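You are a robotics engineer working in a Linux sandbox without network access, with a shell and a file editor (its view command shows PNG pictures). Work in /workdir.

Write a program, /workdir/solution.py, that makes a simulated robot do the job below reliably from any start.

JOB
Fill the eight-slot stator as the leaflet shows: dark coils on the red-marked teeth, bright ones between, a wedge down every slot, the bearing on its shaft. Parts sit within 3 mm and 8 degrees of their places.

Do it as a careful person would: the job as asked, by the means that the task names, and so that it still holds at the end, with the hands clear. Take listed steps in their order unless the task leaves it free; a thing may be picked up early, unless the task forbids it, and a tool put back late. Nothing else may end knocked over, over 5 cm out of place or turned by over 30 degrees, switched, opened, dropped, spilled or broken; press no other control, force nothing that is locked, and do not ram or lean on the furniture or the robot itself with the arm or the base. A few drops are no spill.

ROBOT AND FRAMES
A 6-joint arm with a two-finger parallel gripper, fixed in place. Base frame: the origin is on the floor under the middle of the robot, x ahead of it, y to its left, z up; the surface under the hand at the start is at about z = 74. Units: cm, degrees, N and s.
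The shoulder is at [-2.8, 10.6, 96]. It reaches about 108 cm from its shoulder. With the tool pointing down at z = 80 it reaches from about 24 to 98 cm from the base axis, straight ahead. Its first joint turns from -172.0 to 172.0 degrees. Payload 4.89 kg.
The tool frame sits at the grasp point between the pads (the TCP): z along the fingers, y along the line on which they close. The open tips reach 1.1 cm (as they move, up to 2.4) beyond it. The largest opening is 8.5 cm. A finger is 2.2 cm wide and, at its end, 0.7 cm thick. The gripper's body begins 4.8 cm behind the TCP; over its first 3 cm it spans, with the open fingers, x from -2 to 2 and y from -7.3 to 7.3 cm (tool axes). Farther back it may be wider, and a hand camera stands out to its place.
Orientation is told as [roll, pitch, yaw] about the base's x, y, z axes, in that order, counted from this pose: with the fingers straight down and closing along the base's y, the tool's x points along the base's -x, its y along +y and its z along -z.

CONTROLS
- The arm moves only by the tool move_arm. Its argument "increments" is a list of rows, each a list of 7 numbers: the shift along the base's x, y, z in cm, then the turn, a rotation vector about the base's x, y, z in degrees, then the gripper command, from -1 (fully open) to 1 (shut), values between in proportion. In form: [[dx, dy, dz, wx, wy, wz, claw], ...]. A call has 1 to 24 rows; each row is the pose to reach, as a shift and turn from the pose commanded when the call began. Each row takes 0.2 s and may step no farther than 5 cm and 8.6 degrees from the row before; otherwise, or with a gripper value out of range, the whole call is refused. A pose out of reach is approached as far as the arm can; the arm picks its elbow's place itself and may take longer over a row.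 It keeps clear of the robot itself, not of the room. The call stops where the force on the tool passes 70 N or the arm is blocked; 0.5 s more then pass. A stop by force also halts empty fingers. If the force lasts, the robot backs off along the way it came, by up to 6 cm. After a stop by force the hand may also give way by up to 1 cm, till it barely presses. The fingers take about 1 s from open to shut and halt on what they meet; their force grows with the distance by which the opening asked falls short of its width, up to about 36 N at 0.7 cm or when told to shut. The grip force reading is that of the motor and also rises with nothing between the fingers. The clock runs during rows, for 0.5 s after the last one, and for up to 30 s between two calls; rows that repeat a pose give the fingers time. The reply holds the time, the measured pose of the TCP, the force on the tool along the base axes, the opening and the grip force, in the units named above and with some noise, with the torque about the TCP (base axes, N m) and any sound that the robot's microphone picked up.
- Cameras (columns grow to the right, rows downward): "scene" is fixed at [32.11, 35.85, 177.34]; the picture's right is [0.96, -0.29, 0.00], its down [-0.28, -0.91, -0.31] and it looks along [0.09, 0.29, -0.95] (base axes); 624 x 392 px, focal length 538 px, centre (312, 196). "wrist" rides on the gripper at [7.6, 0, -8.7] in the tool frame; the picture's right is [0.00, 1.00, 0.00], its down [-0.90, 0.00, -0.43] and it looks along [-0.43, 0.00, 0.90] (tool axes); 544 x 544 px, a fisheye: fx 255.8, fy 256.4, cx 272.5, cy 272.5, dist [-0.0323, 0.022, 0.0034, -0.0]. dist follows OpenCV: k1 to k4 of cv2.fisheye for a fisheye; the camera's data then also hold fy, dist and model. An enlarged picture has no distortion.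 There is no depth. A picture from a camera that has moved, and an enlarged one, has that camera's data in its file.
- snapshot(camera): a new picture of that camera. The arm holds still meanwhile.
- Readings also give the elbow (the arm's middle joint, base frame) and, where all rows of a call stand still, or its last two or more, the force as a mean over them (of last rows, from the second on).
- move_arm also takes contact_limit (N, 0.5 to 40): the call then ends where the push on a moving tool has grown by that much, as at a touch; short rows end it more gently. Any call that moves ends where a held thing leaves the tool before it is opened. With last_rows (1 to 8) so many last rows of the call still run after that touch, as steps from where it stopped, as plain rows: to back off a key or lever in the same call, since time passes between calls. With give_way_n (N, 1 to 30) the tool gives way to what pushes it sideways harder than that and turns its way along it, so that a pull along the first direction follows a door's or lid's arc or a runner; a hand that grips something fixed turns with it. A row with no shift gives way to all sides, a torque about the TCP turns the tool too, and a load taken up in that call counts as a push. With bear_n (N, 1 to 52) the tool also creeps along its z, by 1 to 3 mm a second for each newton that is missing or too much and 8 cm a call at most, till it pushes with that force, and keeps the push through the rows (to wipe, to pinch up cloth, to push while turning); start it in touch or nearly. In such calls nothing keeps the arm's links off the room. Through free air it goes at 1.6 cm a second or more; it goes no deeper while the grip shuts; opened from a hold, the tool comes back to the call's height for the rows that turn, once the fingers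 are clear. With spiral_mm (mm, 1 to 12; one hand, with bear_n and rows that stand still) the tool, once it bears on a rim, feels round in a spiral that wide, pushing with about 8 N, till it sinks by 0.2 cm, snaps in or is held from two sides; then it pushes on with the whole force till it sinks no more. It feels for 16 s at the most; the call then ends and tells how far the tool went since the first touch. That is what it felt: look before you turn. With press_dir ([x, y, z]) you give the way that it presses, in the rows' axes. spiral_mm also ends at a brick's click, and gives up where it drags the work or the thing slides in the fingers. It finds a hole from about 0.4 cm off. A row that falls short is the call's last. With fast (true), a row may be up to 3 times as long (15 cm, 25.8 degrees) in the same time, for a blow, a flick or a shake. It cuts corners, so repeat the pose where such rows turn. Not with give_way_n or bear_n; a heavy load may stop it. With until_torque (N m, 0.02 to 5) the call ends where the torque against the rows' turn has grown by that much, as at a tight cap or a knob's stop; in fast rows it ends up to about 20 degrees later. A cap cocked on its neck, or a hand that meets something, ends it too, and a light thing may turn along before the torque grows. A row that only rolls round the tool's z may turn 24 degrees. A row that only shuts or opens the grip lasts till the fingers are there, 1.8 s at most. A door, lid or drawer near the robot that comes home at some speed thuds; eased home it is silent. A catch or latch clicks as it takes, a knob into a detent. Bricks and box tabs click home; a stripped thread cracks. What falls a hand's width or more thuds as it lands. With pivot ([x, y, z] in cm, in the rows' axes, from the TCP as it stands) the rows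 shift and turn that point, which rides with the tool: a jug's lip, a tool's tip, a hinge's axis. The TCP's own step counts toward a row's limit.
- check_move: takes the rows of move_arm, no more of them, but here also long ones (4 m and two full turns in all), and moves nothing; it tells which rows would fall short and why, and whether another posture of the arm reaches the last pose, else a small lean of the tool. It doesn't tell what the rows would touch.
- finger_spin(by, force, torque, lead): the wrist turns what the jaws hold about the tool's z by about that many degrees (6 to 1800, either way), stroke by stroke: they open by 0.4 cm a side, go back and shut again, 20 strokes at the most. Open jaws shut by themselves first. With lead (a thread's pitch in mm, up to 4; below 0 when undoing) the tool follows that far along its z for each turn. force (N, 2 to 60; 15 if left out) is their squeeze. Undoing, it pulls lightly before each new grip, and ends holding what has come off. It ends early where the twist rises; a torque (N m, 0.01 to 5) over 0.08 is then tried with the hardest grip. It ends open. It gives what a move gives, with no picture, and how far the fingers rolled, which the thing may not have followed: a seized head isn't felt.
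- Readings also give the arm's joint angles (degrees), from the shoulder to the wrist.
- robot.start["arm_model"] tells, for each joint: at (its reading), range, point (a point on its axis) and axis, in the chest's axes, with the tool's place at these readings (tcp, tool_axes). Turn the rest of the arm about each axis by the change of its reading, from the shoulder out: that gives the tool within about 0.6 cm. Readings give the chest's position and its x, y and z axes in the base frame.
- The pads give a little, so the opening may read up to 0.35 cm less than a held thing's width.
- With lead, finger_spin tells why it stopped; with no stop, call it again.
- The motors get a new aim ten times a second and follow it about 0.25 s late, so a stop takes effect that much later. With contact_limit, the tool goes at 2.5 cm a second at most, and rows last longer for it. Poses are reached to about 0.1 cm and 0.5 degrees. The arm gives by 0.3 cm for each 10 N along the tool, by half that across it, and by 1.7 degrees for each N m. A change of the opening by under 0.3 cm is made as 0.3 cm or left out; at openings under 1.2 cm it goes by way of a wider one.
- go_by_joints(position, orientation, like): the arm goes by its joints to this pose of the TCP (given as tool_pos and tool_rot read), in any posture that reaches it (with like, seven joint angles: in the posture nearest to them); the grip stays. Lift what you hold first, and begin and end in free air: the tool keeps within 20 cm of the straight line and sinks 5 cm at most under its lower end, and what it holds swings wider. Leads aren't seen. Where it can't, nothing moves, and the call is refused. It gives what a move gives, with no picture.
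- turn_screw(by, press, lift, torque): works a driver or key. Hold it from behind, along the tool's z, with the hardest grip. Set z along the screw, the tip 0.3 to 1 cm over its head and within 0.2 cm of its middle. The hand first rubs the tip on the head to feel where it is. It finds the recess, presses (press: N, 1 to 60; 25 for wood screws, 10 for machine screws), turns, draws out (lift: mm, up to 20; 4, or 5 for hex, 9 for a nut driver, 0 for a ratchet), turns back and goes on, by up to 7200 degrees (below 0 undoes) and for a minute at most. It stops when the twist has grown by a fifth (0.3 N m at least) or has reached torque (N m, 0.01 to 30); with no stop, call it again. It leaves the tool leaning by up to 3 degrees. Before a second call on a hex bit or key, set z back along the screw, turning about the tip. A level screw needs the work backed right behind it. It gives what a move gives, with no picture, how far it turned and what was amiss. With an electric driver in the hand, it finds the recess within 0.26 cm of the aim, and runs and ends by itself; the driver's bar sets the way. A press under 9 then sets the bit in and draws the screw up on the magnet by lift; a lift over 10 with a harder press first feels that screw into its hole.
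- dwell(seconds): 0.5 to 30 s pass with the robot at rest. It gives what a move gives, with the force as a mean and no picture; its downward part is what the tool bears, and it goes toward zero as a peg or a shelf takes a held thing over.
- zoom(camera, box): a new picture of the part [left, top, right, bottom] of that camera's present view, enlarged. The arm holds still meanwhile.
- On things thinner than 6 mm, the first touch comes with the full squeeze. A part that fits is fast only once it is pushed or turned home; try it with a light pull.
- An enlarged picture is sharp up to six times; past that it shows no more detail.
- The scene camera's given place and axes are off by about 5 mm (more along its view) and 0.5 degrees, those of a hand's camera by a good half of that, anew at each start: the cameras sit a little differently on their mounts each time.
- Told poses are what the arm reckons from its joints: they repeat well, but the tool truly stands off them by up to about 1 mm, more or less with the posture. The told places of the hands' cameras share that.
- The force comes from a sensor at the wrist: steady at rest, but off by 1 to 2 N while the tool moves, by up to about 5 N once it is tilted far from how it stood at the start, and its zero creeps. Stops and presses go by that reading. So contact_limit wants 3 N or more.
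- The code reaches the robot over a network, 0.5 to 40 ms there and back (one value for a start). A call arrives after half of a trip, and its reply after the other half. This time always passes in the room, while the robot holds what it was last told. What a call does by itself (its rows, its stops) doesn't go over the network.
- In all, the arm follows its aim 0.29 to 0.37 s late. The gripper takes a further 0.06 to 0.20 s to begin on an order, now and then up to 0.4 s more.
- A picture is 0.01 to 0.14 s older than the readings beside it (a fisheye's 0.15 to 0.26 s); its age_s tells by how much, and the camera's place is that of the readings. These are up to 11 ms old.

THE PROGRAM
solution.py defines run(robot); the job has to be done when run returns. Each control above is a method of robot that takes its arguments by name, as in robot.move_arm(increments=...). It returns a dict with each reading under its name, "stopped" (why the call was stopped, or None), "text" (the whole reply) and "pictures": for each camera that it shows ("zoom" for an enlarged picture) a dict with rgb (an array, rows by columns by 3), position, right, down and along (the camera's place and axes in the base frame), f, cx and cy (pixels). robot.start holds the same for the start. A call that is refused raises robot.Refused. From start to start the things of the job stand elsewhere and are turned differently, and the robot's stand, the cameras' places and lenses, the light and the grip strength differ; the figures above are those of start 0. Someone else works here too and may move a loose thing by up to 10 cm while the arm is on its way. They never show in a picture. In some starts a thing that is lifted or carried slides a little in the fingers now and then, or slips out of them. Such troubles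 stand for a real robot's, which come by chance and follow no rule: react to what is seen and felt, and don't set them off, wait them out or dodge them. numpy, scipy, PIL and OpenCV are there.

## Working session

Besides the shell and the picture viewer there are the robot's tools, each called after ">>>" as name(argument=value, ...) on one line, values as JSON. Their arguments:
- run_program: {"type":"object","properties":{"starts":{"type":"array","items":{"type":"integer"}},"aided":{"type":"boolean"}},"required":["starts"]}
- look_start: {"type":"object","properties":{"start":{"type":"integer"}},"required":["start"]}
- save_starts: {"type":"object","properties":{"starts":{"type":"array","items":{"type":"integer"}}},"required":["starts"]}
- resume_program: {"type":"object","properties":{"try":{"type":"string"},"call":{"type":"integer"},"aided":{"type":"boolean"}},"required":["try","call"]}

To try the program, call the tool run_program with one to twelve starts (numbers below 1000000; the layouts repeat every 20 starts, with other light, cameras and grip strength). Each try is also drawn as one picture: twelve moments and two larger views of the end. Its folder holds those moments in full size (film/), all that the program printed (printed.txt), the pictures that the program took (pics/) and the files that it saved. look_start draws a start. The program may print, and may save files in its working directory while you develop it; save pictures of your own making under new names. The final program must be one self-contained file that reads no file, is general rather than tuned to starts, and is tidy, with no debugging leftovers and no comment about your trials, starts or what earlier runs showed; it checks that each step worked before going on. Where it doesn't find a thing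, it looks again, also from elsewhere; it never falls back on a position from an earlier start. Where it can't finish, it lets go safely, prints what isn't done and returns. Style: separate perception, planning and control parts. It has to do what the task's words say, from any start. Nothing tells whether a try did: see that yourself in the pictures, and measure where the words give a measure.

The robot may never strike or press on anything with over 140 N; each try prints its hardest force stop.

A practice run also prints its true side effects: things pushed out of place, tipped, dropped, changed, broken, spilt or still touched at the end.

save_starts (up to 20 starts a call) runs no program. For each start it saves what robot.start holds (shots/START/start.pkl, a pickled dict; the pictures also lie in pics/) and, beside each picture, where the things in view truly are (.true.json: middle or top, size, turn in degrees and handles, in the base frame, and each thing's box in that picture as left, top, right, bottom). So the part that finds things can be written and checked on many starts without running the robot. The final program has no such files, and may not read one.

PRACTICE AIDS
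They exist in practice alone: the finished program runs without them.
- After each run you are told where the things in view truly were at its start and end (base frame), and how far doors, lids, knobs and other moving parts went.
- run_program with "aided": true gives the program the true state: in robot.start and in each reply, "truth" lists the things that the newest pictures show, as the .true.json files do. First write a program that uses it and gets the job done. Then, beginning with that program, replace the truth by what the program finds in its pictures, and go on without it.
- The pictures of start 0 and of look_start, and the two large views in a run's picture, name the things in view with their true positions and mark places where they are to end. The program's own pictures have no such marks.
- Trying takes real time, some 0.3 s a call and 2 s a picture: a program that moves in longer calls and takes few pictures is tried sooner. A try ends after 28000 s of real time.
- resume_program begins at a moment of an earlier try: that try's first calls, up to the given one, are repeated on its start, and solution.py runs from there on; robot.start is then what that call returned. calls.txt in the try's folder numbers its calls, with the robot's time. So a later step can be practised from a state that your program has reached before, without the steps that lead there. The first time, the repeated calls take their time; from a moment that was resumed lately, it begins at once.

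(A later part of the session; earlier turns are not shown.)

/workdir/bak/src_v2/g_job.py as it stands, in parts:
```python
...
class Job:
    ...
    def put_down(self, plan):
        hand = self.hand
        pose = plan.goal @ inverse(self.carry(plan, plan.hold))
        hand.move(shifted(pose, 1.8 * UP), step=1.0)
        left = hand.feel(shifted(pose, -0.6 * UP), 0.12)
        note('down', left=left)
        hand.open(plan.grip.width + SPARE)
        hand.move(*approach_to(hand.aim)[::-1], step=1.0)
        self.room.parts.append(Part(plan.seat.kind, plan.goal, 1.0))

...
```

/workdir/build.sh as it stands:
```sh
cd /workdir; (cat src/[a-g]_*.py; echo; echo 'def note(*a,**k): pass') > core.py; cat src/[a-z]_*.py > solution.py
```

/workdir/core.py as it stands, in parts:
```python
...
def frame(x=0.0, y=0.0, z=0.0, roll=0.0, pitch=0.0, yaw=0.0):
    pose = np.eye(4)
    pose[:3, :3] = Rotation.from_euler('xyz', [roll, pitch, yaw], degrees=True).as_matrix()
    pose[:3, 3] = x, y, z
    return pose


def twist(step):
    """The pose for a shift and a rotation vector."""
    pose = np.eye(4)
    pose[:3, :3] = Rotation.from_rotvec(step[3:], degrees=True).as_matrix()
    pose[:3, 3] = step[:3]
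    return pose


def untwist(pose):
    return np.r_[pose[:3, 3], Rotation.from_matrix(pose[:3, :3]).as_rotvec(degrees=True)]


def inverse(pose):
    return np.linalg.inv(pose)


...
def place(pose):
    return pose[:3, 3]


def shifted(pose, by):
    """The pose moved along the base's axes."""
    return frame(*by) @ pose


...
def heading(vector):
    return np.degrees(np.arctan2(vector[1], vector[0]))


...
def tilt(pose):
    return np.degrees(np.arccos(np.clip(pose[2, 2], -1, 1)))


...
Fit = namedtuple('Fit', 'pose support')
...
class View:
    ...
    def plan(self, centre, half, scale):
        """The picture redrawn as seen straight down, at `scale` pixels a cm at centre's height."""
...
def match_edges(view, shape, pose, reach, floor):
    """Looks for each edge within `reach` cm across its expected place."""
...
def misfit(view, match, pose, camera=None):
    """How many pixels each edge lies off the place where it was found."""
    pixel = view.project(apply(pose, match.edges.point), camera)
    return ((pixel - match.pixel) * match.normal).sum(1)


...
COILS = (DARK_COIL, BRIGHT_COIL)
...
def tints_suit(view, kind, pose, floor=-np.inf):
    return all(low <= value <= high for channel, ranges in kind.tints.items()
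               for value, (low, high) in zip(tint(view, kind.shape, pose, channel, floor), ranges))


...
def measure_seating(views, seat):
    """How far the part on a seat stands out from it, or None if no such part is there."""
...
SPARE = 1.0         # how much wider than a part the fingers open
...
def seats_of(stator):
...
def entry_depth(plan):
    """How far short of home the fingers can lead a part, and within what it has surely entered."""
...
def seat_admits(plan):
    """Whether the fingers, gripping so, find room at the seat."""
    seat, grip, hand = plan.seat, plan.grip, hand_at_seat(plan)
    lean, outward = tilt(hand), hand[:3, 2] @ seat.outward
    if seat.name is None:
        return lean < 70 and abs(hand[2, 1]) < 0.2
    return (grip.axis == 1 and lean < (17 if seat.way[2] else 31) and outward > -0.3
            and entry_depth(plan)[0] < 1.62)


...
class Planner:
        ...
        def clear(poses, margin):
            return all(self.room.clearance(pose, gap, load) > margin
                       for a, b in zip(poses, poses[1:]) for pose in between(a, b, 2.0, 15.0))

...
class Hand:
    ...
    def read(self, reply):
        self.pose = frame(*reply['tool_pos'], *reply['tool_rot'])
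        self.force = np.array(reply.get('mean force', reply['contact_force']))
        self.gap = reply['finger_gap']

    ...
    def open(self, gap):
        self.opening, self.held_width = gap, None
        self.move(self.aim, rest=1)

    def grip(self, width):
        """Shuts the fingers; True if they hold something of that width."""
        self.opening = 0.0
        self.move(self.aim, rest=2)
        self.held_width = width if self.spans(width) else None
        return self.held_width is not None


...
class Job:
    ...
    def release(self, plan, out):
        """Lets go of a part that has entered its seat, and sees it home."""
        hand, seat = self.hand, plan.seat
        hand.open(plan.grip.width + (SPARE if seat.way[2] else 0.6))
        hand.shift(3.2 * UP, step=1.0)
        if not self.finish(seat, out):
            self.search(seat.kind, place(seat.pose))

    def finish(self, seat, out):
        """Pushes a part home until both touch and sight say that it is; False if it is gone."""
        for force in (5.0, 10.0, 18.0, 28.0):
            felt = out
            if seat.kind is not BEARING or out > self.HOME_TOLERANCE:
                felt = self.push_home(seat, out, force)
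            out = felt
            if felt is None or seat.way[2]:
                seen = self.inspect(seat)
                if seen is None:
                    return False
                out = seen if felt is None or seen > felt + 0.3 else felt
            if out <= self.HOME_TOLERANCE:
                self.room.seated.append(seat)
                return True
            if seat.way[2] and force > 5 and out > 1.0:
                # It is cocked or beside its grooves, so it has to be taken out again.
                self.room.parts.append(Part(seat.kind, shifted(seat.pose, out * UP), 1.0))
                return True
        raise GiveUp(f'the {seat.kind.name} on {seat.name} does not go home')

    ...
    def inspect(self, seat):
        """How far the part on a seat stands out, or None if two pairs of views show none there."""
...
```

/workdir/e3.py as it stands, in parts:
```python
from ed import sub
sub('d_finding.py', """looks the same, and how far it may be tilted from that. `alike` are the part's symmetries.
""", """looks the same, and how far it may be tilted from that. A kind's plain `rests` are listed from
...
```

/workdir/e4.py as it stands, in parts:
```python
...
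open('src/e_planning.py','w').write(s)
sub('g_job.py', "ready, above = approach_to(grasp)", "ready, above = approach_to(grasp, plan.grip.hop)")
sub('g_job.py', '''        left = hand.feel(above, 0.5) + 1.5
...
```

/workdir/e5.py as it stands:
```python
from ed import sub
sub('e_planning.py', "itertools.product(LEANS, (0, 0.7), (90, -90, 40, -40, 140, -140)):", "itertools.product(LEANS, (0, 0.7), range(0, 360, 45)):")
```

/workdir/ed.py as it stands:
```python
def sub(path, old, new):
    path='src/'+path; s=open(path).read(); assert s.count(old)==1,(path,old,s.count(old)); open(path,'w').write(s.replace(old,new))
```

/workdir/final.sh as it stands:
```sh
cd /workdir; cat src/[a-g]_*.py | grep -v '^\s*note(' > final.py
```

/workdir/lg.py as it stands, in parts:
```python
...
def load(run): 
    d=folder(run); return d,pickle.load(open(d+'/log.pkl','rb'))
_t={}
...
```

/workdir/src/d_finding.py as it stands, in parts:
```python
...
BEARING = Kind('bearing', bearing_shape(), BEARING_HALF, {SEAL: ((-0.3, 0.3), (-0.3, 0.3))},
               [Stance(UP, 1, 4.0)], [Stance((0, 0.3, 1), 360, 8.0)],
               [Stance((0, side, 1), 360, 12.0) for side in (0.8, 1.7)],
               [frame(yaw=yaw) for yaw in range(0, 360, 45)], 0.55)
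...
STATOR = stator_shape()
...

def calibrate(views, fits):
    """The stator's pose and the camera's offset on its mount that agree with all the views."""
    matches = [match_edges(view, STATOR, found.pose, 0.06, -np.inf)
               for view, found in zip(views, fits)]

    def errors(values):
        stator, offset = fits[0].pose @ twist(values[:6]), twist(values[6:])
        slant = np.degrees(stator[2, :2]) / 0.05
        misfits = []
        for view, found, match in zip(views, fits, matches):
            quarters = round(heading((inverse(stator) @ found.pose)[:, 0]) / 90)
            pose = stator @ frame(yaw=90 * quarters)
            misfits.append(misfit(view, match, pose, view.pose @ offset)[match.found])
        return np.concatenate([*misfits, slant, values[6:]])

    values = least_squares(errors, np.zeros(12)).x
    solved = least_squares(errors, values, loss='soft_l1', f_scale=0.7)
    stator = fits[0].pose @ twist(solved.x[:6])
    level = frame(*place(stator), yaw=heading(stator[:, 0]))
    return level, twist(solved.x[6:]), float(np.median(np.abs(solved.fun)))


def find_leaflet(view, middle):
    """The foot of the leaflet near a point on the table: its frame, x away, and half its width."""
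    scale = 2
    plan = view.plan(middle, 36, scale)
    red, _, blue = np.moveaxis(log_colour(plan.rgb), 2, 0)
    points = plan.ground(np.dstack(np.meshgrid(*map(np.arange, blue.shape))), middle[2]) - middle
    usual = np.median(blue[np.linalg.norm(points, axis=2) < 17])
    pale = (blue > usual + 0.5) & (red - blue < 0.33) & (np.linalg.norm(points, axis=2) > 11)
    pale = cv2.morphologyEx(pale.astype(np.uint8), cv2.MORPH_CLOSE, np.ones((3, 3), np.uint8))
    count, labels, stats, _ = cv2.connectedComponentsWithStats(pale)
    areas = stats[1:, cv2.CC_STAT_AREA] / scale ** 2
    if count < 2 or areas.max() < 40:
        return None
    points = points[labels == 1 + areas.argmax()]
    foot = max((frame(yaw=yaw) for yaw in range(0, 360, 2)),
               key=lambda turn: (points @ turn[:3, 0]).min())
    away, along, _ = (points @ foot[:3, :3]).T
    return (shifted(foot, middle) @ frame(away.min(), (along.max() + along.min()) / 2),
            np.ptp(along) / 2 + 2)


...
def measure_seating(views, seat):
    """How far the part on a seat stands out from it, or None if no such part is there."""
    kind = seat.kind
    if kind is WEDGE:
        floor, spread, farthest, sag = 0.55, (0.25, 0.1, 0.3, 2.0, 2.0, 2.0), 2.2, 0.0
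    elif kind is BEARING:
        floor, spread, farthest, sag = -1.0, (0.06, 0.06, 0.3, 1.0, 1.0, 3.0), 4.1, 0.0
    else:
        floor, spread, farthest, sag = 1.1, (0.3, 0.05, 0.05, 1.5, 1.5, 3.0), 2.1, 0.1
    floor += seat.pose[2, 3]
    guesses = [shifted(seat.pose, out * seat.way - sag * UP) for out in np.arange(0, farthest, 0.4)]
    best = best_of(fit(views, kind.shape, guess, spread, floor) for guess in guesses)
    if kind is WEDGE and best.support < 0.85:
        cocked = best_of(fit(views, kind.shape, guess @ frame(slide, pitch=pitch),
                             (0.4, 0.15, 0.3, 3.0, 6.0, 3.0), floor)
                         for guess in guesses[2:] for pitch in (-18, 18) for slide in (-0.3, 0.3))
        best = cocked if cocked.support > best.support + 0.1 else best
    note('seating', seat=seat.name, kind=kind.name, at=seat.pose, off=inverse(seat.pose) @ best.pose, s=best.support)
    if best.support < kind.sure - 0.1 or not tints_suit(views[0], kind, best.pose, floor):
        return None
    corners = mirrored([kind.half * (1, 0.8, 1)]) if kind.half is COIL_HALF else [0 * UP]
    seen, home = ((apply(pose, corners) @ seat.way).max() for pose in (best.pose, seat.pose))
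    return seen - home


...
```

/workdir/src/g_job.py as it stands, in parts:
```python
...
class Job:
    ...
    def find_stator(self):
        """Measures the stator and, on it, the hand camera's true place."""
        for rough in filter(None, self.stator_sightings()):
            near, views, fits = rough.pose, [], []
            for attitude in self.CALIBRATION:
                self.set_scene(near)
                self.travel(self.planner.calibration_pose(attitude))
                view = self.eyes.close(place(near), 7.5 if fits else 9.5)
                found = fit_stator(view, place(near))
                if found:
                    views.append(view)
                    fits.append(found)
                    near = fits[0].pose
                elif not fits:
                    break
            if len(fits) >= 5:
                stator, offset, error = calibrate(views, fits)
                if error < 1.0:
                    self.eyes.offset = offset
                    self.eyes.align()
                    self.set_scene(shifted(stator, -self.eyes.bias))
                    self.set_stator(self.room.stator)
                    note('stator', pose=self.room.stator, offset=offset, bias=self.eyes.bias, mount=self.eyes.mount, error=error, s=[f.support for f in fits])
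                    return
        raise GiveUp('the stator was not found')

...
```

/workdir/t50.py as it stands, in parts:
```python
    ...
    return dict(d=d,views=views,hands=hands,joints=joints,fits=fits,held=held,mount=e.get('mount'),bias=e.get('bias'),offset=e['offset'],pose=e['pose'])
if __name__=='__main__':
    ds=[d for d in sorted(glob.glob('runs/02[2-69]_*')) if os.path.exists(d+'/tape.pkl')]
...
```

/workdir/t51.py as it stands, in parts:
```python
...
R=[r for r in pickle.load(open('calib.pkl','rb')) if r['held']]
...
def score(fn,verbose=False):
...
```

```bash
cd /workdir && python - <<'E'
from ed import sub
s=open('src/d_finding.py').read()
a=s.index('def calibrate(views, fits):'); b=s.index('def find_leaflet')
s=s[:a]+'''def calibrate(views, fits):
    """The stator's pose and the camera's offset on its mount that agree with all the views.

    Each view may stand a little off its told pose. The third result is the most that any of
    them has to, as a multiple of what is usual for the arm.
    """
    mount_play, arm_play = np.repeat((0.25, 0.2), 3), np.repeat((0.03, 0.1), 3)
    matches = [match_edges(view, STATOR, found.pose, 0.06, -np.inf)
               for view, found in zip(views, fits)]

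    def poses(values):
        return fits[0].pose @ twist(values[:6]), twist(mount_play * values[6:12])

    def errors(values):
        stator, offset = poses(values)
        misfits = []
        for view, found, match, own in zip(views, fits, matches, values[12:].reshape(-1, 6)):
            quarters = round(heading((inverse(stator) @ found.pose)[:, 0]) / 90)
            camera = view.pose @ offset @ twist(arm_play * own)
            misfits.append(misfit(view, match, stator @ frame(yaw=90 * quarters), camera))
        found = np.concatenate([match.found for match in matches])
        slant = np.degrees(stator[2, :2]) / 0.05
        return np.r_[np.concatenate(misfits)[found], slant, values[6:]]

    values = least_squares(errors, np.zeros(12 + 6 * len(views))).x
    stator, offset = poses(values)
    return frame(*place(stator), yaw=heading(stator[:, 0])), offset, np.abs(values[12:]).max()


'''+s[b:]
open('src/d_finding.py','w').write(s)
sub('d_finding.py','''        misfits = []
        for view, found, match, own in zip(views, fits, matches, values[12:].reshape(-1, 6)):
            quarters = round(heading((inverse(stator) @ found.pose)[:, 0]) / 90)
            camera = view.pose @ offset @ twist(arm_play * own)
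            misfits.append(misfit(view, match, stator @ frame(yaw=90 * quarters), camera))
        found = np.concatenate([match.found for match in matches])
        slant = np.degrees(stator[2, :2]) / 0.05
        return np.r_[np.concatenate(misfits)[found], slant, values[6:]]
''','''        misfits = []
        for view, found, match, own in zip(views, fits, matches, values[12:].reshape(-1, 6)):
            quarters = round(heading((inverse(stator) @ found.pose)[:, 0]) / 90)
            pose, camera = stator @ frame(yaw=90 * quarters), offset @ twist(arm_play * own)
            misfits.append(misfit(view, match, pose, view.pose @ camera)[match.found])
        slant = np.degrees(stator[2, :2]) / 0.05
        return np.concatenate([*misfits, slant, values[6:]])
''')
sub('g_job.py','''                stator, offset, error = calibrate(views, fits)
                if error < 1.0:''','''                stator, offset, error = calibrate(views, fits)
                if error < 4.0:''')
E
sh build.sh; cat > t53.py <<'E'
from t51 import *
import time
t=time.time(); E=[calibrate(r['views'],r['fits'])[2] for r in R]; print(np.round(sorted(E),2),(time.time()-t)/len(R))
rows=score(calibrate); print(rows.std(0).round(3)[:5],np.abs(rows).max(0).round(2)[:5])
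# stator moved by 3 mm / 2 cm between views
import copy
for dx in (0.15,0.3,2):
    out=[]
    for r in R[:6]:
        vs=[copy.copy(v) for v in r['views']]; fs=list(r['fits'])
        for k in (3,4,5): vs[k].pose=shifted(vs[k].pose,(dx,0,0)); fs[k]=Fit(shifted(fs[k].pose,(dx,0,0)),1)
        out.append(calibrate(vs,fs)[2])
    print(dx,np.round(out,1))
E
python t53.py
```

```text
[0.4  0.44 0.49 0.52 0.53 0.54 0.54 0.55 0.56 0.58 0.59 0.6  0.6  0.63 0.66 0.66 0.67 0.68 0.69 0.7  0.72 0.74 0.74 0.75 0.77 0.78 0.8  0.8  0.82 0.84 0.84 0.86 0.87
 0.92 0.97 1.08 1.11 1.17] 0.23035839356874166
[0.121 0.018 0.123 0.233 0.053] [0.4  0.05 0.27 0.68 0.15]
0.15 [1.3 1.4 1.4 1.9 1.3 1.6]
0.3 [2.4 2.7 2.6 3.1 2.5 2.5]
2 [16.8 17.  16.1 17.6 16.  15.8]
```

```bash
cd /workdir && python - <<'E'
from ed import sub
sub('g_job.py','if error < 4.0:','if error < 2.2:')
sub('e_planning.py','''    return (grip.axis == 1 and lean < (17 if seat.way[2] else 31) and outward > -0.3
            and entry_depth(plan)[0] < 1.62)''','''    return grip.axis == 1 and lean < 17 and entry_depth(plan)[0] < 1.62''')
sub('e_planning.py','''    lean, outward = tilt(hand), hand[:3, 2] @ seat.outward
''','''    lean = tilt(hand)
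''')
sub('g_job.py','hand.open(plan.grip.width + (SPARE if seat.way[2] else 0.6))','hand.open(plan.grip.width + SPARE)')
sub('g_job.py','''            out = felt
            if felt is None or seat.way[2]:
                seen = self.inspect(seat)
                if seen is None:
                    return False
                out = seen if felt is None or seen > felt + 0.3 else felt
''','''            seen = self.inspect(seat)
            if seen is None:
                return False
            out = seen if felt is None or seen > felt + 0.3 else felt
''')
sub('g_job.py','if seat.way[2] and force > 5 and out > 1.0:','if seat.kind not in COILS and force > 5 and out > 1.0:')
E
sh build.sh; cat > t54.py <<'E'
# support of coil fits on empty seats (calibration views, track views with some seats filled) and on filled ones
from lg import *
import core, lg
from multiprocessing import Pool
rec=[]
core.note=lambda tag,**k: rec.append(k)
def one(d):
    d,L=load(d); out=[]
    st=[e for e in L if e['tag']=='stator'][0]
    seats=[s for s in seats_of(st['pose']) if s.kind in COILS]
    filled=set()
    def test(views,seat,tag):
        rec.clear(); measure_seating(views,seat); k=rec[-1]; p=seat.pose@k['off']
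        out.append((d,tag,seat.name,seat.name in filled,k['s'],tints_suit(views[0],seat.kind,p,seat.pose[2,3]+1.1),untwist(k['off'])[0]))
    for s in seats[:4]: test([view(d,L,2)],s,2)
    for e in L:
        if e['tag']=='seating' and 'coil' in e['kind'] and len(e['pics'])==2:
            filled.add(e['seat'])
            i=[s.name for s in seats].index(e['seat']); vs=[view(d,L,n) for n in e['pics']]
            for j in (i-1,(i+1)%8):
                if seats[j].name not in filled: test(vs,seats[j],e['call'])
    lg._t.clear()
    return out
if __name__=='__main__':
    with Pool(2) as p: R=sum(p.map(one,sorted(glob.glob('runs/029_*'))),[])
    s=np.array([r[4] for r in R]); t=np.array([r[5] for r in R])
    print(len(s),np.percentile(s,[50,90,99,100]).round(2),'tint ok',t.sum(),np.sort(s[t])[-8:].round(2))
E
python t54.py
```

```text
multiprocessing.pool.RemoteTraceback: 
"""
Traceback (most recent call last):
  File "/workdir/t54.py", line 15, in one
    for s in seats[:4]: test([view(d,L,2)],s,2)
                              ~~~~^^^^^^^
  File "/workdir/lg.py", line 14, in view
    v=View.of(picture(d,n)); s=tape(d)[0][2]; st=View.of(s['pictures']['wrist'])
              ~~~~~~~^^^^^
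  File "/workdir/lg.py", line 12, in picture
    p=list(tape(d)[n][2]['pictures'].values())[-1]; return {**p,'rgb':cv2.imdecode(p['rgb'],1)}
      ~~~~~~~~~~~~~~~~~~~~~~~~~~~~~~~~~~~~~~~~^^^^
IndexError: list index out of range
"""

The above exception was the direct cause of the following exception:

Traceback (most recent call last):
  File "/workdir/t54.py", line 25, in <module>
    with Pool(2) as p: R=sum(p.map(one,sorted(glob.glob('runs/029_*'))),[])
                             ~~~~~^^^^^^^^^^^^^^^^^^^^^^^^^^^^^^^^^^^^^
IndexError: list index out of range
```

```bash
cd /workdir && sed -i "s/test(\[view(d,L,2)\],s,2)/test([view(d,L,st['pics'][0])],s,2)/" t54.py && python t54.py
```

```text
150 [0.15 0.25 0.28 0.29] tint ok 6 [0.1  0.1  0.11 0.11 0.19 0.2 ]
```

```bash
cd /workdir && python - <<'E'
from ed import sub
sub('d_finding.py','''        floor, spread, farthest, sag = 0.55, (0.25, 0.1, 0.3, 2.0, 2.0, 2.0), 2.2, 0.0
    elif kind is BEARING:
        floor, spread, farthest, sag = -1.0, (0.06, 0.06, 0.3, 1.0, 1.0, 3.0), 4.1, 0.0
    else:
        floor, spread, farthest, sag = 1.1, (0.3, 0.05, 0.05, 1.5, 1.5, 3.0), 2.1, 0.1
    floor += seat.pose[2, 3]
''','''        floor, spread, farthest, least = 0.55, (0.25, 0.1, 0.3, 2.0, 2.0, 2.0), 2.2, 0.58
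    elif kind is BEARING:
        floor, spread, farthest, least = -1.0, (0.06, 0.06, 0.3, 1.0, 1.0, 3.0), 4.1, 0.45
    else:
        floor, spread, farthest, least = 1.1, (0.3, 0.05, 0.05, 1.5, 1.5, 3.0), 2.1, 0.35
    floor += seat.pose[2, 3]
    sag = 0.1 if kind in COILS else 0.0
''')
sub('d_finding.py','if best.support < kind.sure - 0.1 or not tints_suit','if best.support < least or not tints_suit')
E
sh build.sh; sh final.sh; python lint.py; ls hook.py resume.json; rm -rf bak/src_v8; cp -r src bak/src_v8
```

```text
unused def run
2118 lines False
ls: cannot access 'hook.py': No such file or directory
ls: cannot access 'resume.json': No such file or directory
```

>>> run_program(starts=[125,160,161,162,163,164,165,166,167,168,169,170])

```text
start 125: the program ran to its end; ended at 1196 s after 873 calls; force stops 0; side effects: none; picture: runs/030_start125/film.png
truly, at the start (base frame, cm): dark running coil middle [56.5, 53.0, 77.4], turned 0.0 degrees; broad bamboo wedge middle [56.5, 6.0, 76.8], turned 0.0 degrees; bright starting coil middle [63.5, 53.0, 77.4], turned 0.0 degrees; broad bamboo wedge middle [56.5, 1.0, 76.8], turned 0.0 degrees; dark running coil middle [63.5, 48.0, 77.4], turned 0.0 degrees; broad bamboo wedge middle [56.5, -4.0, 76.8], turned 0.0 degrees; bright starting coil middle [56.5, 48.0, 77.4], turned 0.0 degrees; broad bamboo wedge middle [56.5, -9.0, 76.8], turned 0.0 degrees; dark running coil middle [56.5, 43.0, 77.4], turned 0.0 degrees; broad bamboo wedge middle [63.5, 6.0, 76.8], turned 0.0 degrees; bright starting coil middle [63.5, 43.0, 77.4], turned 0.0 degrees; broad bamboo wedge middle [63.5, 1.0, 76.8], turned 0.0 degrees; dark running coil middle [63.5, 38.0, 77.4], turned 0.0 degrees;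 broad bamboo wedge middle [63.5, -4.0, 76.8], turned 0.0 degrees; bright starting coil middle [56.5, 38.0, 77.4], turned 0.0 degrees; broad bamboo wedge middle [63.5, -9.0, 76.8], turned 0.0 degrees
truly, at the end (base frame, cm): dark running coil middle [57.9, 26.2, 82.1], turned -89.0 degrees; broad bamboo wedge middle [60.0, 27.1, 82.8], turned 69.0 degrees; bright starting coil middle [55.1, 18.9, 82.1], turned 46.0 degrees; broad bamboo wedge middle [63.0, 24.2, 82.8], turned 24.0 degrees; dark running coil middle [58.0, 17.8, 82.1], turned -89.0 degrees; broad bamboo wedge middle [63.0, 20.0, 82.8], turned -21.0 degrees; bright starting coil middle [60.9, 19.0, 82.1], turned -44.0 degrees; broad bamboo wedge middle [60.2, 17.0, 82.8], turned 114.0 degrees; dark running coil middle [62.2, 22.1, 82.1], turned 1.0 degrees; broad bamboo wedge middle [55.8, 27.0, 82.8], turned -67.0 degrees; bright starting coil middle [54.9, 24.9, 82.1], turned -44.0 degrees; broad bamboo wedge middle [52.9, 24.0, 82.8], turned 158.0 degrees; dark running coil middle [53.8, 21.9, 82.1], turned 1.0 degrees; broad bamboo wedge middle [52.9, 19.8, 82.8], turned 24.0 degrees; bright starting coil middle [60.9, 25.0, 82.1], turned 46.0 degrees; broad bamboo wedge middle [56.0, 16.9, 82.8], turned 69.0 degrees
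The stator is filled.
real 1526 [(575, 'lost'), (722, 'lost')]

start 160: the program ran to its end; ended at 1038 s after 792 calls; force stops 0; side effects: none; picture: runs/030_start160/film.png
truly, at the start (base frame, cm): dark running coil middle [23.7, 77.4, 77.4], turned 45.0 degrees; broad bamboo wedge middle [56.9, 44.2, 76.8], turned 45.0 degrees; bright starting coil middle [28.6, 82.4, 77.4], turned 45.0 degrees; broad bamboo wedge middle [60.5, 40.7, 76.8], turned 45.0 degrees; dark running coil middle [32.2, 78.8, 77.4], turned 45.0 degrees; broad bamboo wedge middle [64.0, 37.1, 76.8], turned 45.0 degrees; bright starting coil middle [27.2, 73.9, 77.4], turned 45.0 degrees; broad bamboo wedge middle [67.5, 33.6, 76.8], turned 45.0 degrees; dark running coil middle [30.8, 70.4, 77.4], turned 45.0 degrees; broad bamboo wedge middle [61.9, 49.1, 76.8], turned 45.0 degrees; bright starting coil middle [35.7, 75.3, 77.4], turned 45.0 degrees; broad bamboo wedge middle [65.4, 45.6, 76.8], turned 45.0 degrees; dark running coil middle [39.2, 71.8, 77.4], turned 45.0 degrees; broad bamboo wedge middle [68.9, 42.1, 76.8], turned 45.0 degrees; bright starting coil middle [34.3, 66.8, 77.4], turned 45.0 degrees; broad bamboo wedge middle [72.5, 38.5, 76.8], turned 45.0 degrees
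truly, at the end (base frame, cm): dark running coil middle [43.7, 59.5, 82.1], turned -45.0 degrees; broad bamboo wedge middle [48.7, 61.6, 82.8], turned 68.0 degrees; bright starting coil middle [46.7, 52.4, 82.1], turned 90.0 degrees; broad bamboo wedge middle [51.6, 58.7, 82.8], turned 23.0 degrees; dark running coil middle [49.7, 53.6, 82.1], turned -45.0 degrees; broad bamboo wedge middle [51.8, 54.5, 82.8], turned -22.0 degrees; bright starting coil middle [46.7, 60.8, 82.1], turned 90.0 degrees; broad bamboo wedge middle [44.5, 61.6, 82.8], turned 113.0 degrees; dark running coil middle [49.7, 59.5, 82.1], turned 45.0 degrees; broad bamboo wedge middle [41.6, 54.4, 82.8], turned 23.0 degrees; bright starting coil middle [42.5, 56.6, 82.1], turned 0.0 degrees; broad bamboo wedge middle [44.6, 51.6, 82.8], turned 68.0 degrees; dark running coil middle [43.7, 53.6, 82.1], turned 45.0 degrees; broad bamboo wedge middle [41.6, 58.6, 82.8], turned 158.0 degrees; bright starting coil middle [50.9, 56.6, 82.1], turned 0.0 degrees; broad bamboo wedge middle [48.8, 51.5, 82.8], turned 112.0 degrees
The stator is filled.
real 1336 [(707, 'held')]

start 161: the program ran to its end; ended at 1068 s after 803 calls; force stops 0; side effects: none; picture: runs/030_start161/film.png
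truly, at the start (base frame, cm): dark running coil middle [13.1, 88.0, 77.4], turned 45.0 degrees; broad bamboo wedge middle [46.3, 54.8, 76.8], turned 45.0 degrees; bright starting coil middle [18.0, 93.0, 77.4], turned 45.0 degrees; broad bamboo wedge middle [49.9, 51.3, 76.8], turned 45.0 degrees; dark running coil middle [21.6, 89.4, 77.4], turned 45.0 degrees; broad bamboo wedge middle [53.4, 47.7, 76.8], turned 45.0 degrees; bright starting coil middle [16.6, 84.5, 77.4], turned 45.0 degrees; broad bamboo wedge middle [56.9, 44.2, 76.8], turned 45.0 degrees; dark running coil middle [20.2, 81.0, 77.4], turned 45.0 degrees; broad bamboo wedge middle [51.3, 59.8, 76.8], turned 45.0 degrees; bright starting coil middle [25.1, 85.9, 77.4], turned 45.0 degrees; broad bamboo wedge middle [54.8, 56.2, 76.8], turned 45.0 degrees; dark running coil middle [28.6, 82.4, 77.4], turned 45.0 degrees; broad bamboo wedge middle [58.3, 52.7, 76.8], turned 45.0 degrees; bright starting coil middle [23.7, 77.4, 77.4], turned 45.0 degrees; broad bamboo wedge middle [61.9, 49.1, 76.8], turned 45.0 degrees
truly, at the end (base frame, cm): dark running coil middle [33.2, 70.2, 82.1], turned -45.0 degrees; broad bamboo wedge middle [41.1, 65.1, 82.8], turned -23.0 degrees; bright starting coil middle [36.0, 63.0, 82.1], turned 90.0 degrees; broad bamboo wedge middle [34.1, 72.2, 82.8], turned 112.0 degrees; dark running coil middle [39.0, 64.2, 82.1], turned -45.0 degrees; broad bamboo wedge middle [38.2, 72.2, 82.8], turned 67.0 degrees; bright starting coil middle [40.3, 67.3, 82.1], turned 0.0 degrees; broad bamboo wedge middle [41.2, 69.3, 82.8], turned 22.0 degrees; dark running coil middle [39.1, 70.2, 82.1], turned 45.0 degrees; broad bamboo wedge middle [38.1, 62.1, 82.8],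 turned 112.0 degrees; bright starting coil middle [31.9, 67.2, 82.1], turned 0.0 degrees; broad bamboo wedge middle [31.0, 69.3, 82.8], turned -23.0 degrees; dark running coil middle [33.1, 64.2, 82.1], turned 45.0 degrees; broad bamboo wedge middle [31.0, 65.2, 82.8], turned 23.0 degrees; bright starting coil middle [36.1, 71.5, 82.1], turned 90.0 degrees; broad bamboo wedge middle [34.0, 62.1, 82.8], turned 67.0 degrees
The stator is filled.
real 1347 [(532, 'held')]

start 162: the program ran to its end; ended at 1173 s after 811 calls; force stops 0; side effects: none; picture: runs/030_start162/film.png
truly, at the start (base frame, cm): dark running coil middle [20.2, 88.0, 77.4], turned 45.0 degrees; broad bamboo wedge middle [53.4, 54.8, 76.8], turned 45.0 degrees; bright starting coil middle [25.1, 93.0, 77.4], turned 45.0 degrees; broad bamboo wedge middle [56.9, 51.3, 76.8], turned 45.0 degrees; dark running coil middle [28.6, 89.4, 77.4], turned 45.0 degrees; broad bamboo wedge middle [60.5, 47.7, 76.8], turned 45.0 degrees; bright starting coil middle [23.7, 84.5, 77.4], turned 45.0 degrees; broad bamboo wedge middle [64.0, 44.2, 76.8], turned 45.0 degrees; dark running coil middle [27.2, 81.0, 77.4], turned 45.0 degrees; broad bamboo wedge middle [58.3, 59.7, 76.8], turned 45.0 degrees; bright starting coil middle [32.2, 85.9, 77.4], turned 45.0 degrees; broad bamboo wedge middle [61.9, 56.2, 76.8], turned 45.0 degrees; dark running coil middle [35.7, 82.4, 77.4], turned 45.0 degrees; broad bamboo wedge middle [65.4, 52.7, 76.8], turned 45.0 degrees; bright starting coil middle [30.8, 77.4, 77.4], turned 45.0 degrees; broad bamboo wedge middle [68.9, 49.1, 76.8], turned 45.0 degrees
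truly, at the end (base frame, cm): dark running coil middle [40.1, 70.1, 82.1], turned -44.0 degrees; broad bamboo wedge middle [41.0, 72.3, 82.8], turned 113.0 degrees; bright starting coil middle [43.2, 63.0, 82.1], turned 91.0 degrees; broad bamboo wedge middle [45.2, 72.3, 82.8], turned 68.0 degrees; dark running coil middle [46.1, 64.2, 82.1], turned 136.0 degrees; broad bamboo wedge middle [48.1, 69.4, 82.8], turned 23.0 degrees; bright starting coil middle [47.3, 67.3, 82.1], turned 1.0 degrees; broad bamboo wedge middle [48.1, 65.2, 82.8], turned -22.0 degrees; dark running coil middle [46.1, 70.2, 82.1], turned 46.0 degrees; broad bamboo wedge middle [38.0, 69.2, 82.8], turned -22.0 degrees; bright starting coil middle [38.9, 67.1, 82.1], turned 1.0 degrees; broad bamboo wedge middle [41.1, 62.2, 82.8], turned 68.0 degrees; dark running coil middle [40.2, 64.2, 82.1], turned 46.0 degrees; broad bamboo wedge middle [38.1, 65.1, 82.8], turned 23.0 degrees; bright starting coil middle [43.1, 71.4, 82.1], turned 91.0 degrees; broad bamboo wedge middle [45.3, 62.2, 82.8], turned 113.0 degrees
The stator is filled.
real 1500 []

start 163: the program ran to its end; ended at 1372 s after 987 calls; force stops 0; side effects: none; picture: runs/030_start163/film.png
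truly, at the start (base frame, cm): dark running coil middle [9.5, 77.4, 77.4], turned 45.0 degrees; broad bamboo wedge middle [42.8, 44.2, 76.8], turned 45.0 degrees; bright starting coil middle [14.5, 82.4, 77.4], turned 45.0 degrees; broad bamboo wedge middle [46.3, 40.7, 76.8], turned 45.0 degrees; dark running coil middle [18.0, 78.8, 77.4], turned 45.0 degrees; broad bamboo wedge middle [49.9, 37.1, 76.8], turned 45.0 degrees; bright starting coil middle [13.1, 73.9, 77.4], turned 45.0 degrees; broad bamboo wedge middle [53.4, 33.6, 76.8], turned 45.0 degrees; dark running coil middle [16.6, 70.4, 77.4], turned 45.0 degrees; broad bamboo wedge middle [47.7, 49.1, 76.8], turned 45.0 degrees; bright starting coil middle [21.6, 75.3, 77.4], turned 45.0 degrees; broad bamboo wedge middle [51.3, 45.6, 76.8], turned 45.0 degrees; dark running coil middle [25.1, 71.8, 77.4], turned 45.0 degrees; broad bamboo wedge middle [54.8, 42.1, 76.8], turned 45.0 degrees; bright starting coil middle [20.2, 66.8, 77.4], turned 45.0 degrees; broad bamboo wedge middle [58.3, 38.5, 76.8], turned 45.0 degrees
truly, at the end (base frame, cm): dark running coil middle [29.5, 59.5, 82.1], turned -44.0 degrees; broad bamboo wedge middle [30.4, 61.6, 82.8], turned 113.0 degrees; bright starting coil middle [32.5, 52.4, 82.1], turned 91.0 degrees; broad bamboo wedge middle [34.5, 61.6, 82.8], turned 68.0 degrees; dark running coil middle [35.5, 53.7, 82.1], turned -44.0 degrees; broad bamboo wedge middle [37.5, 58.7, 82.8], turned 23.0 degrees; bright starting coil middle [36.7, 56.6, 82.1], turned 1.0 degrees; broad bamboo wedge middle [37.6, 54.5, 82.8], turned 158.0 degrees; dark running coil middle [35.5, 59.5, 82.1], turned 46.0 degrees; broad bamboo wedge middle [27.5, 54.4, 82.8],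 turned 23.0 degrees; bright starting coil middle [28.3, 56.6, 82.1], turned -179.0 degrees; broad bamboo wedge middle [30.5, 51.6, 82.8], turned 68.0 degrees; dark running coil middle [29.5, 53.6, 82.1], turned 46.0 degrees; broad bamboo wedge middle [27.5, 58.6, 82.8], turned 158.0 degrees; bright starting coil middle [32.5, 60.8, 82.1], turned 91.0 degrees; broad bamboo wedge middle [34.6, 51.5, 82.8], turned 113.0 degrees
The stator is filled.
real 1784 [(81, 'lost'), (102, 'held'), (331, 'gone')]

start 164: the program ran to its end; ended at 3242 s after 1385 calls; force stops 0; side effects: wa wedge4 is still touched; picture: runs/030_start164/film.png
truly, at the start (base frame, cm): dark running coil middle [13.1, 73.9, 77.4], turned 45.0 degrees; broad bamboo wedge middle [46.3, 40.7, 76.8], turned 45.0 degrees; bright starting coil middle [18.0, 78.8, 77.4], turned 45.0 degrees; broad bamboo wedge middle [49.9, 37.1, 76.8], turned 45.0 degrees; dark running coil middle [21.6, 75.3, 77.4], turned 45.0 degrees; broad bamboo wedge middle [53.4, 33.6, 76.8], turned 45.0 degrees; bright starting coil middle [16.6, 70.4, 77.4], turned 45.0 degrees; broad bamboo wedge middle [56.9, 30.1, 76.8], turned 45.0 degrees; dark running coil middle [20.2, 66.8, 77.4], turned 45.0 degrees; broad bamboo wedge middle [51.3, 45.6, 76.8], turned 45.0 degrees; bright starting coil middle [25.1, 71.8, 77.4], turned 45.0 degrees; broad bamboo wedge middle [54.8, 42.1, 76.8], turned 45.0 degrees; dark running coil middle [28.6, 68.2, 77.4], turned 45.0 degrees; broad bamboo wedge middle [58.3, 38.5, 76.8], turned 45.0 degrees; bright starting coil middle [23.7, 63.3, 77.4], turned 45.0 degrees; broad bamboo wedge middle [61.9, 35.0, 76.8], turned 45.0 degrees
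truly, at the end (base frame, cm): dark running coil middle [33.0, 56.0, 82.1], turned -44.0 degrees; broad bamboo wedge middle [38.0, 58.2, 82.8], turned 69.0 degrees; bright starting coil middle [36.2, 48.9, 82.1], turned 91.0 degrees; broad bamboo wedge middle [41.0, 55.3, 82.8], turned 24.0 degrees; dark running coil middle [39.1, 50.2, 82.1], turned 136.0 degrees; broad bamboo wedge middle [33.8, 58.1, 82.8], turned 114.0 degrees; bright starting coil middle [40.3, 53.1, 82.1], turned 1.0 degrees; broad bamboo wedge middle [41.2, 51.1, 82.8], turned 159.0 degrees; dark running coil middle [38.9, 56.2, 82.1], turned 46.0 degrees; bright starting coil middle [31.9, 53.0, 82.1], turned 1.0 degrees; broad bamboo wedge middle [31.0, 55.0, 82.8], turned 158.0 degrees; dark running coil middle [33.1, 50.1, 82.1], turned 46.0 degrees; broad bamboo wedge middle [31.1, 50.9, 82.8], turned 24.0 degrees; bright starting coil middle [36.0, 57.3, 82.1], turned 91.0 degrees; broad bamboo wedge middle [34.1, 48.0, 82.8], turned 69.0 degrees; stator ball bearing middle [55.5, 54.8, 75.7], turned -45.0 degrees
Stopped: no further wedge was found
Not done: wedge on slot 6, bearing on the shaft
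real 4555 [(168, 'lost'), (663, 'lost'), (742, 'lost'), (765, 'held'), (799, 'lost'), (1053, 'gone'), (1071, 'gone')]

start 165: the program ran to its end; ended at 1073 s after 800 calls; force stops 0; side effects: none; picture: runs/030_start165/film.png
truly, at the start (base frame, cm): dark running coil middle [56.5, 53.0, 77.4], turned 0.0 degrees; broad bamboo wedge middle [56.5, 6.0, 76.8], turned 0.0 degrees; bright starting coil middle [63.5, 53.0, 77.4], turned 0.0 degrees; broad bamboo wedge middle [56.5, 1.0, 76.8], turned 0.0 degrees; dark running coil middle [63.5, 48.0, 77.4], turned 0.0 degrees; broad bamboo wedge middle [56.5, -4.0, 76.8], turned 0.0 degrees; bright starting coil middle [56.5, 48.0, 77.4], turned 0.0 degrees; broad bamboo wedge middle [56.5, -9.0, 76.8], turned 0.0 degrees; dark running coil middle [56.5, 43.0, 77.4], turned 0.0 degrees; broad bamboo wedge middle [63.5, 6.0, 76.8], turned 0.0 degrees; bright starting coil middle [63.5, 43.0, 77.4], turned 0.0 degrees; broad bamboo wedge middle [63.5, 1.0, 76.8], turned 0.0 degrees; dark running coil middle [63.5, 38.0, 77.4], turned 0.0 degrees; broad bamboo wedge middle [63.5, -4.0, 76.8], turned 0.0 degrees; bright starting coil middle [56.5, 38.0, 77.4], turned 0.0 degrees; broad bamboo wedge middle [63.5, -9.0, 76.8], turned 0.0 degrees
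truly, at the end (base frame, cm): dark running coil middle [58.0, 26.2, 82.1], turned -91.0 degrees; broad bamboo wedge middle [60.2, 26.9, 82.8], turned 66.0 degrees; bright starting coil middle [55.1, 19.0, 82.1], turned 44.0 degrees; broad bamboo wedge middle [63.1, 23.9, 82.8], turned 21.0 degrees; dark running coil middle [58.0, 17.8, 82.1], turned -91.0 degrees; broad bamboo wedge middle [63.0, 19.8, 82.8], turned -24.0 degrees; bright starting coil middle [61.0, 18.9, 82.1], turned -46.0 degrees; broad bamboo wedge middle [60.0, 16.8, 82.8], turned 111.0 degrees; dark running coil middle [62.2, 21.9, 82.1], turned -1.0 degrees; broad bamboo wedge middle [56.0, 27.1, 82.8], turned -68.0 degrees; bright starting coil middle [55.2, 25.0, 82.1], turned -46.0 degrees; broad bamboo wedge middle [53.0, 24.2, 82.8], turned -23.0 degrees; dark running coil middle [53.8, 22.0, 82.1], turned -1.0 degrees; broad bamboo wedge middle [53.0, 20.0, 82.8], turned 22.0 degrees; bright starting coil middle [61.1, 24.8, 82.1], turned 44.0 degrees; broad bamboo wedge middle [55.9, 17.0, 82.8], turned 66.0 degrees
The stator is filled.
real 1391 []

start 166: the program ran to its end; ended at 1114 s after 809 calls; force stops 0; side effects: none; picture: runs/030_start166/film.png
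truly, at the start (base frame, cm): dark running coil middle [56.5, 48.0, 77.4], turned 0.0 degrees; broad bamboo wedge middle [56.5, 1.0, 76.8], turned 0.0 degrees; bright starting coil middle [63.5, 48.0, 77.4], turned 0.0 degrees; broad bamboo wedge middle [56.5, -4.0, 76.8], turned 0.0 degrees; dark running coil middle [63.5, 43.0, 77.4], turned 0.0 degrees; broad bamboo wedge middle [56.5, -9.0, 76.8], turned 0.0 degrees; bright starting coil middle [56.5, 43.0, 77.4], turned 0.0 degrees; broad bamboo wedge middle [56.5, -14.0, 76.8], turned 0.0 degrees; dark running coil middle [56.5, 38.0, 77.4], turned 0.0 degrees; broad bamboo wedge middle [63.5, 1.0, 76.8], turned 0.0 degrees; bright starting coil middle [63.5, 38.0, 77.4], turned 0.0 degrees; broad bamboo wedge middle [63.5, -4.0, 76.8], turned 0.0 degrees; dark running coil middle [63.5, 33.0, 77.4], turned 0.0 degrees; broad bamboo wedge middle [63.5, -9.0, 76.8], turned 0.0 degrees; bright starting coil middle [56.5, 33.0, 77.4], turned 0.0 degrees; broad bamboo wedge middle [63.5, -14.0, 76.8], turned 0.0 degrees
truly, at the end (base frame, cm): dark running coil middle [57.9, 21.2, 82.1], turned -89.0 degrees; broad bamboo wedge middle [63.0, 19.1, 82.8], turned 25.0 degrees; bright starting coil middle [55.1, 13.9, 82.1], turned 46.0 degrees; broad bamboo wedge middle [63.1, 15.0, 82.8], turned -21.0 degrees; dark running coil middle [58.1, 12.6, 82.1], turned -89.0 degrees; broad bamboo wedge middle [60.0, 22.0, 82.8], turned 69.0 degrees; bright starting coil middle [61.0, 14.1, 82.1], turned -44.0 degrees; broad bamboo wedge middle [60.1, 12.0, 82.8], turned 114.0 degrees; dark running coil middle [62.2, 17.0, 82.1], turned 1.0 degrees; broad bamboo wedge middle [52.9, 18.9, 82.8], turned -21.0 degrees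; bright starting coil middle [54.9, 19.8, 82.1], turned -44.0 degrees; broad bamboo wedge middle [53.0, 14.8, 82.8], turned 23.0 degrees; dark running coil middle [53.8, 16.9, 82.1], turned 1.0 degrees; broad bamboo wedge middle [55.8, 21.9, 82.8], turned 114.0 degrees; bright starting coil middle [60.8, 20.1, 82.1], turned 46.0 degrees; broad bamboo wedge middle [56.0, 11.9, 82.8], turned 69.0 degrees
The stator is filled.
real 1426 []

start 167: the program ran to its end; ended at 1079 s after 833 calls; force stops 0; side effects: none; picture: runs/030_start167/film.png
truly, at the start (base frame, cm): dark running coil middle [16.6, 84.5, 77.4], turned 45.0 degrees; broad bamboo wedge middle [49.9, 51.3, 76.8], turned 45.0 degrees; bright starting coil middle [21.6, 89.4, 77.4], turned 45.0 degrees; broad bamboo wedge middle [53.4, 47.7, 76.8], turned 45.0 degrees; dark running coil middle [25.1, 85.9, 77.4], turned 45.0 degrees; broad bamboo wedge middle [56.9, 44.2, 76.8], turned 45.0 degrees; bright starting coil middle [20.2, 81.0, 77.4], turned 45.0 degrees; broad bamboo wedge middle [60.5, 40.7, 76.8], turned 45.0 degrees; dark running coil middle [23.7, 77.4, 77.4], turned 45.0 degrees; broad bamboo wedge middle [54.8, 56.2, 76.8], turned 45.0 degrees; bright starting coil middle [28.6, 82.4, 77.4], turned 45.0 degrees; broad bamboo wedge middle [58.3, 52.7, 76.8], turned 45.0 degrees; dark running coil middle [32.2, 78.8, 77.4], turned 45.0 degrees; broad bamboo wedge middle [61.9, 49.1, 76.8], turned 45.0 degrees; bright starting coil middle [27.2, 73.9, 77.4], turned 45.0 degrees; broad bamboo wedge middle [65.4, 45.6, 76.8], turned 45.0 degrees
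truly, at the end (base frame, cm): dark running coil middle [36.7, 66.6, 82.1], turned -44.0 degrees; broad bamboo wedge middle [37.5, 68.7, 82.8], turned 113.0 degrees; bright starting coil middle [35.4, 63.5, 82.1], turned 1.0 degrees; broad bamboo wedge middle [41.7, 68.7, 82.8], turned 68.0 degrees; dark running coil middle [42.7, 60.7, 82.1], turned -44.0 degrees; broad bamboo wedge middle [44.7, 65.7, 82.8], turned 23.0 degrees; bright starting coil middle [39.7, 59.4, 82.1], turned 91.0 degrees; broad bamboo wedge middle [44.7, 61.6, 82.8], turned -23.0 degrees; dark running coil middle [42.6, 66.6, 82.1], turned 46.0 degrees; broad bamboo wedge middle [37.6, 58.6, 82.8], turned 68.0 degrees; bright starting coil middle [43.8, 63.6, 82.1], turned 1.0 degrees; broad bamboo wedge middle [34.6, 61.5, 82.8], turned 23.0 degrees; dark running coil middle [36.7, 60.7, 82.1], turned 45.0 degrees; broad bamboo wedge middle [41.8, 58.6, 82.8], turned 113.0 degrees; bright starting coil middle [39.6, 67.8, 82.1], turned 90.0 degrees; broad bamboo wedge middle [34.6, 65.7, 82.8], turned 158.0 degrees
The stator is filled.
real 1378 [(459, 'held')]

start 168: the program ran to its end; ended at 1200 s after 850 calls; force stops 0; side effects: none; picture: runs/030_start168/film.png
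truly, at the start (base frame, cm): dark running coil middle [20.2, 81.0, 77.4], turned 45.0 degrees; broad bamboo wedge middle [53.4, 47.7, 76.8], turned 45.0 degrees; bright starting coil middle [25.1, 85.9, 77.4], turned 45.0 degrees; broad bamboo wedge middle [56.9, 44.2, 76.8], turned 45.0 degrees; dark running coil middle [28.6, 82.4, 77.4], turned 45.0 degrees; broad bamboo wedge middle [60.5, 40.7, 76.8], turned 45.0 degrees; bright starting coil middle [23.7, 77.4, 77.4], turned 45.0 degrees; broad bamboo wedge middle [64.0, 37.1, 76.8], turned 45.0 degrees; dark running coil middle [27.2, 73.9, 77.4], turned 45.0 degrees; broad bamboo wedge middle [58.3, 52.7, 76.8], turned 45.0 degrees; bright starting coil middle [32.2, 78.8, 77.4], turned 45.0 degrees; broad bamboo wedge middle [61.9, 49.1, 76.8], turned 45.0 degrees; dark running coil middle [35.7, 75.3, 77.4], turned 45.0 degrees; broad bamboo wedge middle [65.4, 45.6, 76.8], turned 45.0 degrees; bright starting coil middle [30.8, 70.4, 77.4], turned 45.0 degrees; broad bamboo wedge middle [68.9, 42.1, 76.8], turned 45.0 degrees
truly, at the end (base frame, cm): dark running coil middle [40.1, 63.0, 82.1], turned -44.0 degrees; broad bamboo wedge middle [45.2, 65.1, 82.8], turned 69.0 degrees; bright starting coil middle [43.3, 55.9, 82.1], turned 91.0 degrees; broad bamboo wedge middle [48.1, 62.3, 82.8], turned 24.0 degrees; dark running coil middle [46.2, 57.2, 82.1], turned -44.0 degrees; broad bamboo wedge middle [41.0, 65.1, 82.8], turned 114.0 degrees; bright starting coil middle [47.4, 60.2, 82.1], turned 2.0 degrees; broad bamboo wedge middle [48.2, 58.1, 82.8], turned -21.0 degrees; dark running coil middle [46.1, 63.2, 82.1], turned 46.0 degrees; broad bamboo wedge middle [38.2, 58.0, 82.8],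 turned 24.0 degrees; bright starting coil middle [39.0, 60.0, 82.1], turned 1.0 degrees; broad bamboo wedge middle [41.2, 55.0, 82.8], turned 69.0 degrees; dark running coil middle [40.3, 57.0, 82.1], turned 46.0 degrees; broad bamboo wedge middle [38.1, 62.1, 82.8], turned 159.0 degrees; bright starting coil middle [43.1, 64.3, 82.1], turned 91.0 degrees; broad bamboo wedge middle [45.4, 55.1, 82.8], turned 114.0 degrees
The stator is filled.
real 1498 [(257, 'held'), (300, 'lost')]

start 169: the program ran to its end; ended at 1066 s after 796 calls; force stops 0; side effects: none; picture: runs/030_start169/film.png
truly, at the start (base frame, cm): dark running coil middle [56.5, 48.0, 77.4], turned 0.0 degrees; broad bamboo wedge middle [56.5, 1.0, 76.8], turned 0.0 degrees; bright starting coil middle [63.5, 48.0, 77.4], turned 0.0 degrees; broad bamboo wedge middle [56.5, -4.0, 76.8], turned 0.0 degrees; dark running coil middle [63.5, 43.0, 77.4], turned 0.0 degrees; broad bamboo wedge middle [56.5, -9.0, 76.8], turned 0.0 degrees; bright starting coil middle [56.5, 43.0, 77.4], turned 0.0 degrees; broad bamboo wedge middle [56.5, -14.0, 76.8], turned 0.0 degrees; dark running coil middle [56.5, 38.0, 77.4], turned 0.0 degrees; broad bamboo wedge middle [63.5, 1.0, 76.8], turned 0.0 degrees; bright starting coil middle [63.5, 38.0, 77.4], turned 0.0 degrees; broad bamboo wedge middle [63.5, -4.0, 76.8], turned 0.0 degrees; dark running coil middle [63.5, 33.0, 77.4], turned 0.0 degrees; broad bamboo wedge middle [63.5, -9.0, 76.8], turned 0.0 degrees; bright starting coil middle [56.5, 33.0, 77.4], turned 0.0 degrees; broad bamboo wedge middle [63.5, -14.0, 76.8], turned 0.0 degrees
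truly, at the end (base frame, cm): dark running coil middle [58.0, 21.2, 82.1], turned -90.0 degrees; broad bamboo wedge middle [62.9, 19.1, 82.8], turned 23.0 degrees; bright starting coil middle [55.0, 14.0, 82.1], turned 45.0 degrees; broad bamboo wedge middle [63.0, 14.9, 82.8], turned -22.0 degrees; dark running coil middle [57.9, 12.8, 82.1], turned -90.0 degrees; broad bamboo wedge middle [60.0, 22.0, 82.8], turned 68.0 degrees; bright starting coil middle [61.0, 14.1, 82.1], turned -45.0 degrees; broad bamboo wedge middle [60.1, 11.9, 82.8], turned 113.0 degrees; dark running coil middle [62.2, 16.9, 82.1], turned 0.0 degrees; broad bamboo wedge middle [52.9, 14.9, 82.8], turned 23.0 degrees; bright starting coil middle [55.0, 20.0, 82.1], turned -45.0 degrees; broad bamboo wedge middle [52.9, 19.1, 82.8], turned -23.0 degrees; dark running coil middle [53.7, 17.1, 82.1], turned 0.0 degrees; broad bamboo wedge middle [55.9, 22.1, 82.8], turned 112.0 degrees; bright starting coil middle [61.0, 19.9, 82.1], turned 45.0 degrees; broad bamboo wedge middle [55.9, 11.9, 82.8], turned 67.0 degrees
The stator is filled.
real 1366 [(574, 'held')]

start 170: the program ran to its end; ended at 1058 s after 796 calls; force stops 0; side effects: none; picture: runs/030_start170/film.png
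truly, at the start (base frame, cm): dark running coil middle [20.2, 73.9, 77.4], turned 45.0 degrees; broad bamboo wedge middle [53.4, 40.7, 76.8], turned 45.0 degrees; bright starting coil middle [25.1, 78.8, 77.4], turned 45.0 degrees; broad bamboo wedge middle [56.9, 37.1, 76.8], turned 45.0 degrees; dark running coil middle [28.6, 75.3, 77.4], turned 45.0 degrees; broad bamboo wedge middle [60.5, 33.6, 76.8], turned 45.0 degrees; bright starting coil middle [23.7, 70.4, 77.4], turned 45.0 degrees; broad bamboo wedge middle [64.0, 30.1, 76.8], turned 45.0 degrees; dark running coil middle [27.2, 66.8, 77.4], turned 45.0 degrees; broad bamboo wedge middle [58.3, 45.6, 76.8], turned 45.0 degrees; bright starting coil middle [32.2, 71.8, 77.4], turned 45.0 degrees; broad bamboo wedge middle [61.9, 42.1, 76.8], turned 45.0 degrees; dark running coil middle [35.7, 68.2, 77.4], turned 45.0 degrees; broad bamboo wedge middle [65.4, 38.5, 76.8], turned 45.0 degrees; bright starting coil middle [30.8, 63.3, 77.4], turned 45.0 degrees; broad bamboo wedge middle [68.9, 35.0, 76.8], turned 45.0 degrees
truly, at the end (base frame, cm): dark running coil middle [40.2, 56.0, 82.1], turned -45.0 degrees; broad bamboo wedge middle [45.2, 58.1, 82.8], turned 68.0 degrees; bright starting coil middle [43.1, 48.9, 82.1], turned 90.0 degrees; broad bamboo wedge middle [48.2, 55.1, 82.8], turned 23.0 degrees; dark running coil middle [46.2, 50.2, 82.1], turned -45.0 degrees; broad bamboo wedge middle [41.0, 58.1, 82.8], turned 112.0 degrees; bright starting coil middle [47.4, 53.0, 82.1], turned 0.0 degrees; broad bamboo wedge middle [48.2, 51.0, 82.8], turned 158.0 degrees; dark running coil middle [46.2, 56.0, 82.1], turned 45.0 degrees; broad bamboo wedge middle [38.2, 51.0, 82.8],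 turned 23.0 degrees; bright starting coil middle [39.0, 53.1, 82.1], turned 0.0 degrees; broad bamboo wedge middle [41.1, 48.1, 82.8], turned 68.0 degrees; dark running coil middle [40.2, 50.1, 82.1], turned 45.0 degrees; broad bamboo wedge middle [38.1, 55.1, 82.8], turned 157.0 degrees; bright starting coil middle [43.2, 57.3, 82.1], turned 90.0 degrees; broad bamboo wedge middle [45.3, 48.0, 82.8], turned 112.0 degrees
The stator is filled.
real 1409 []
```

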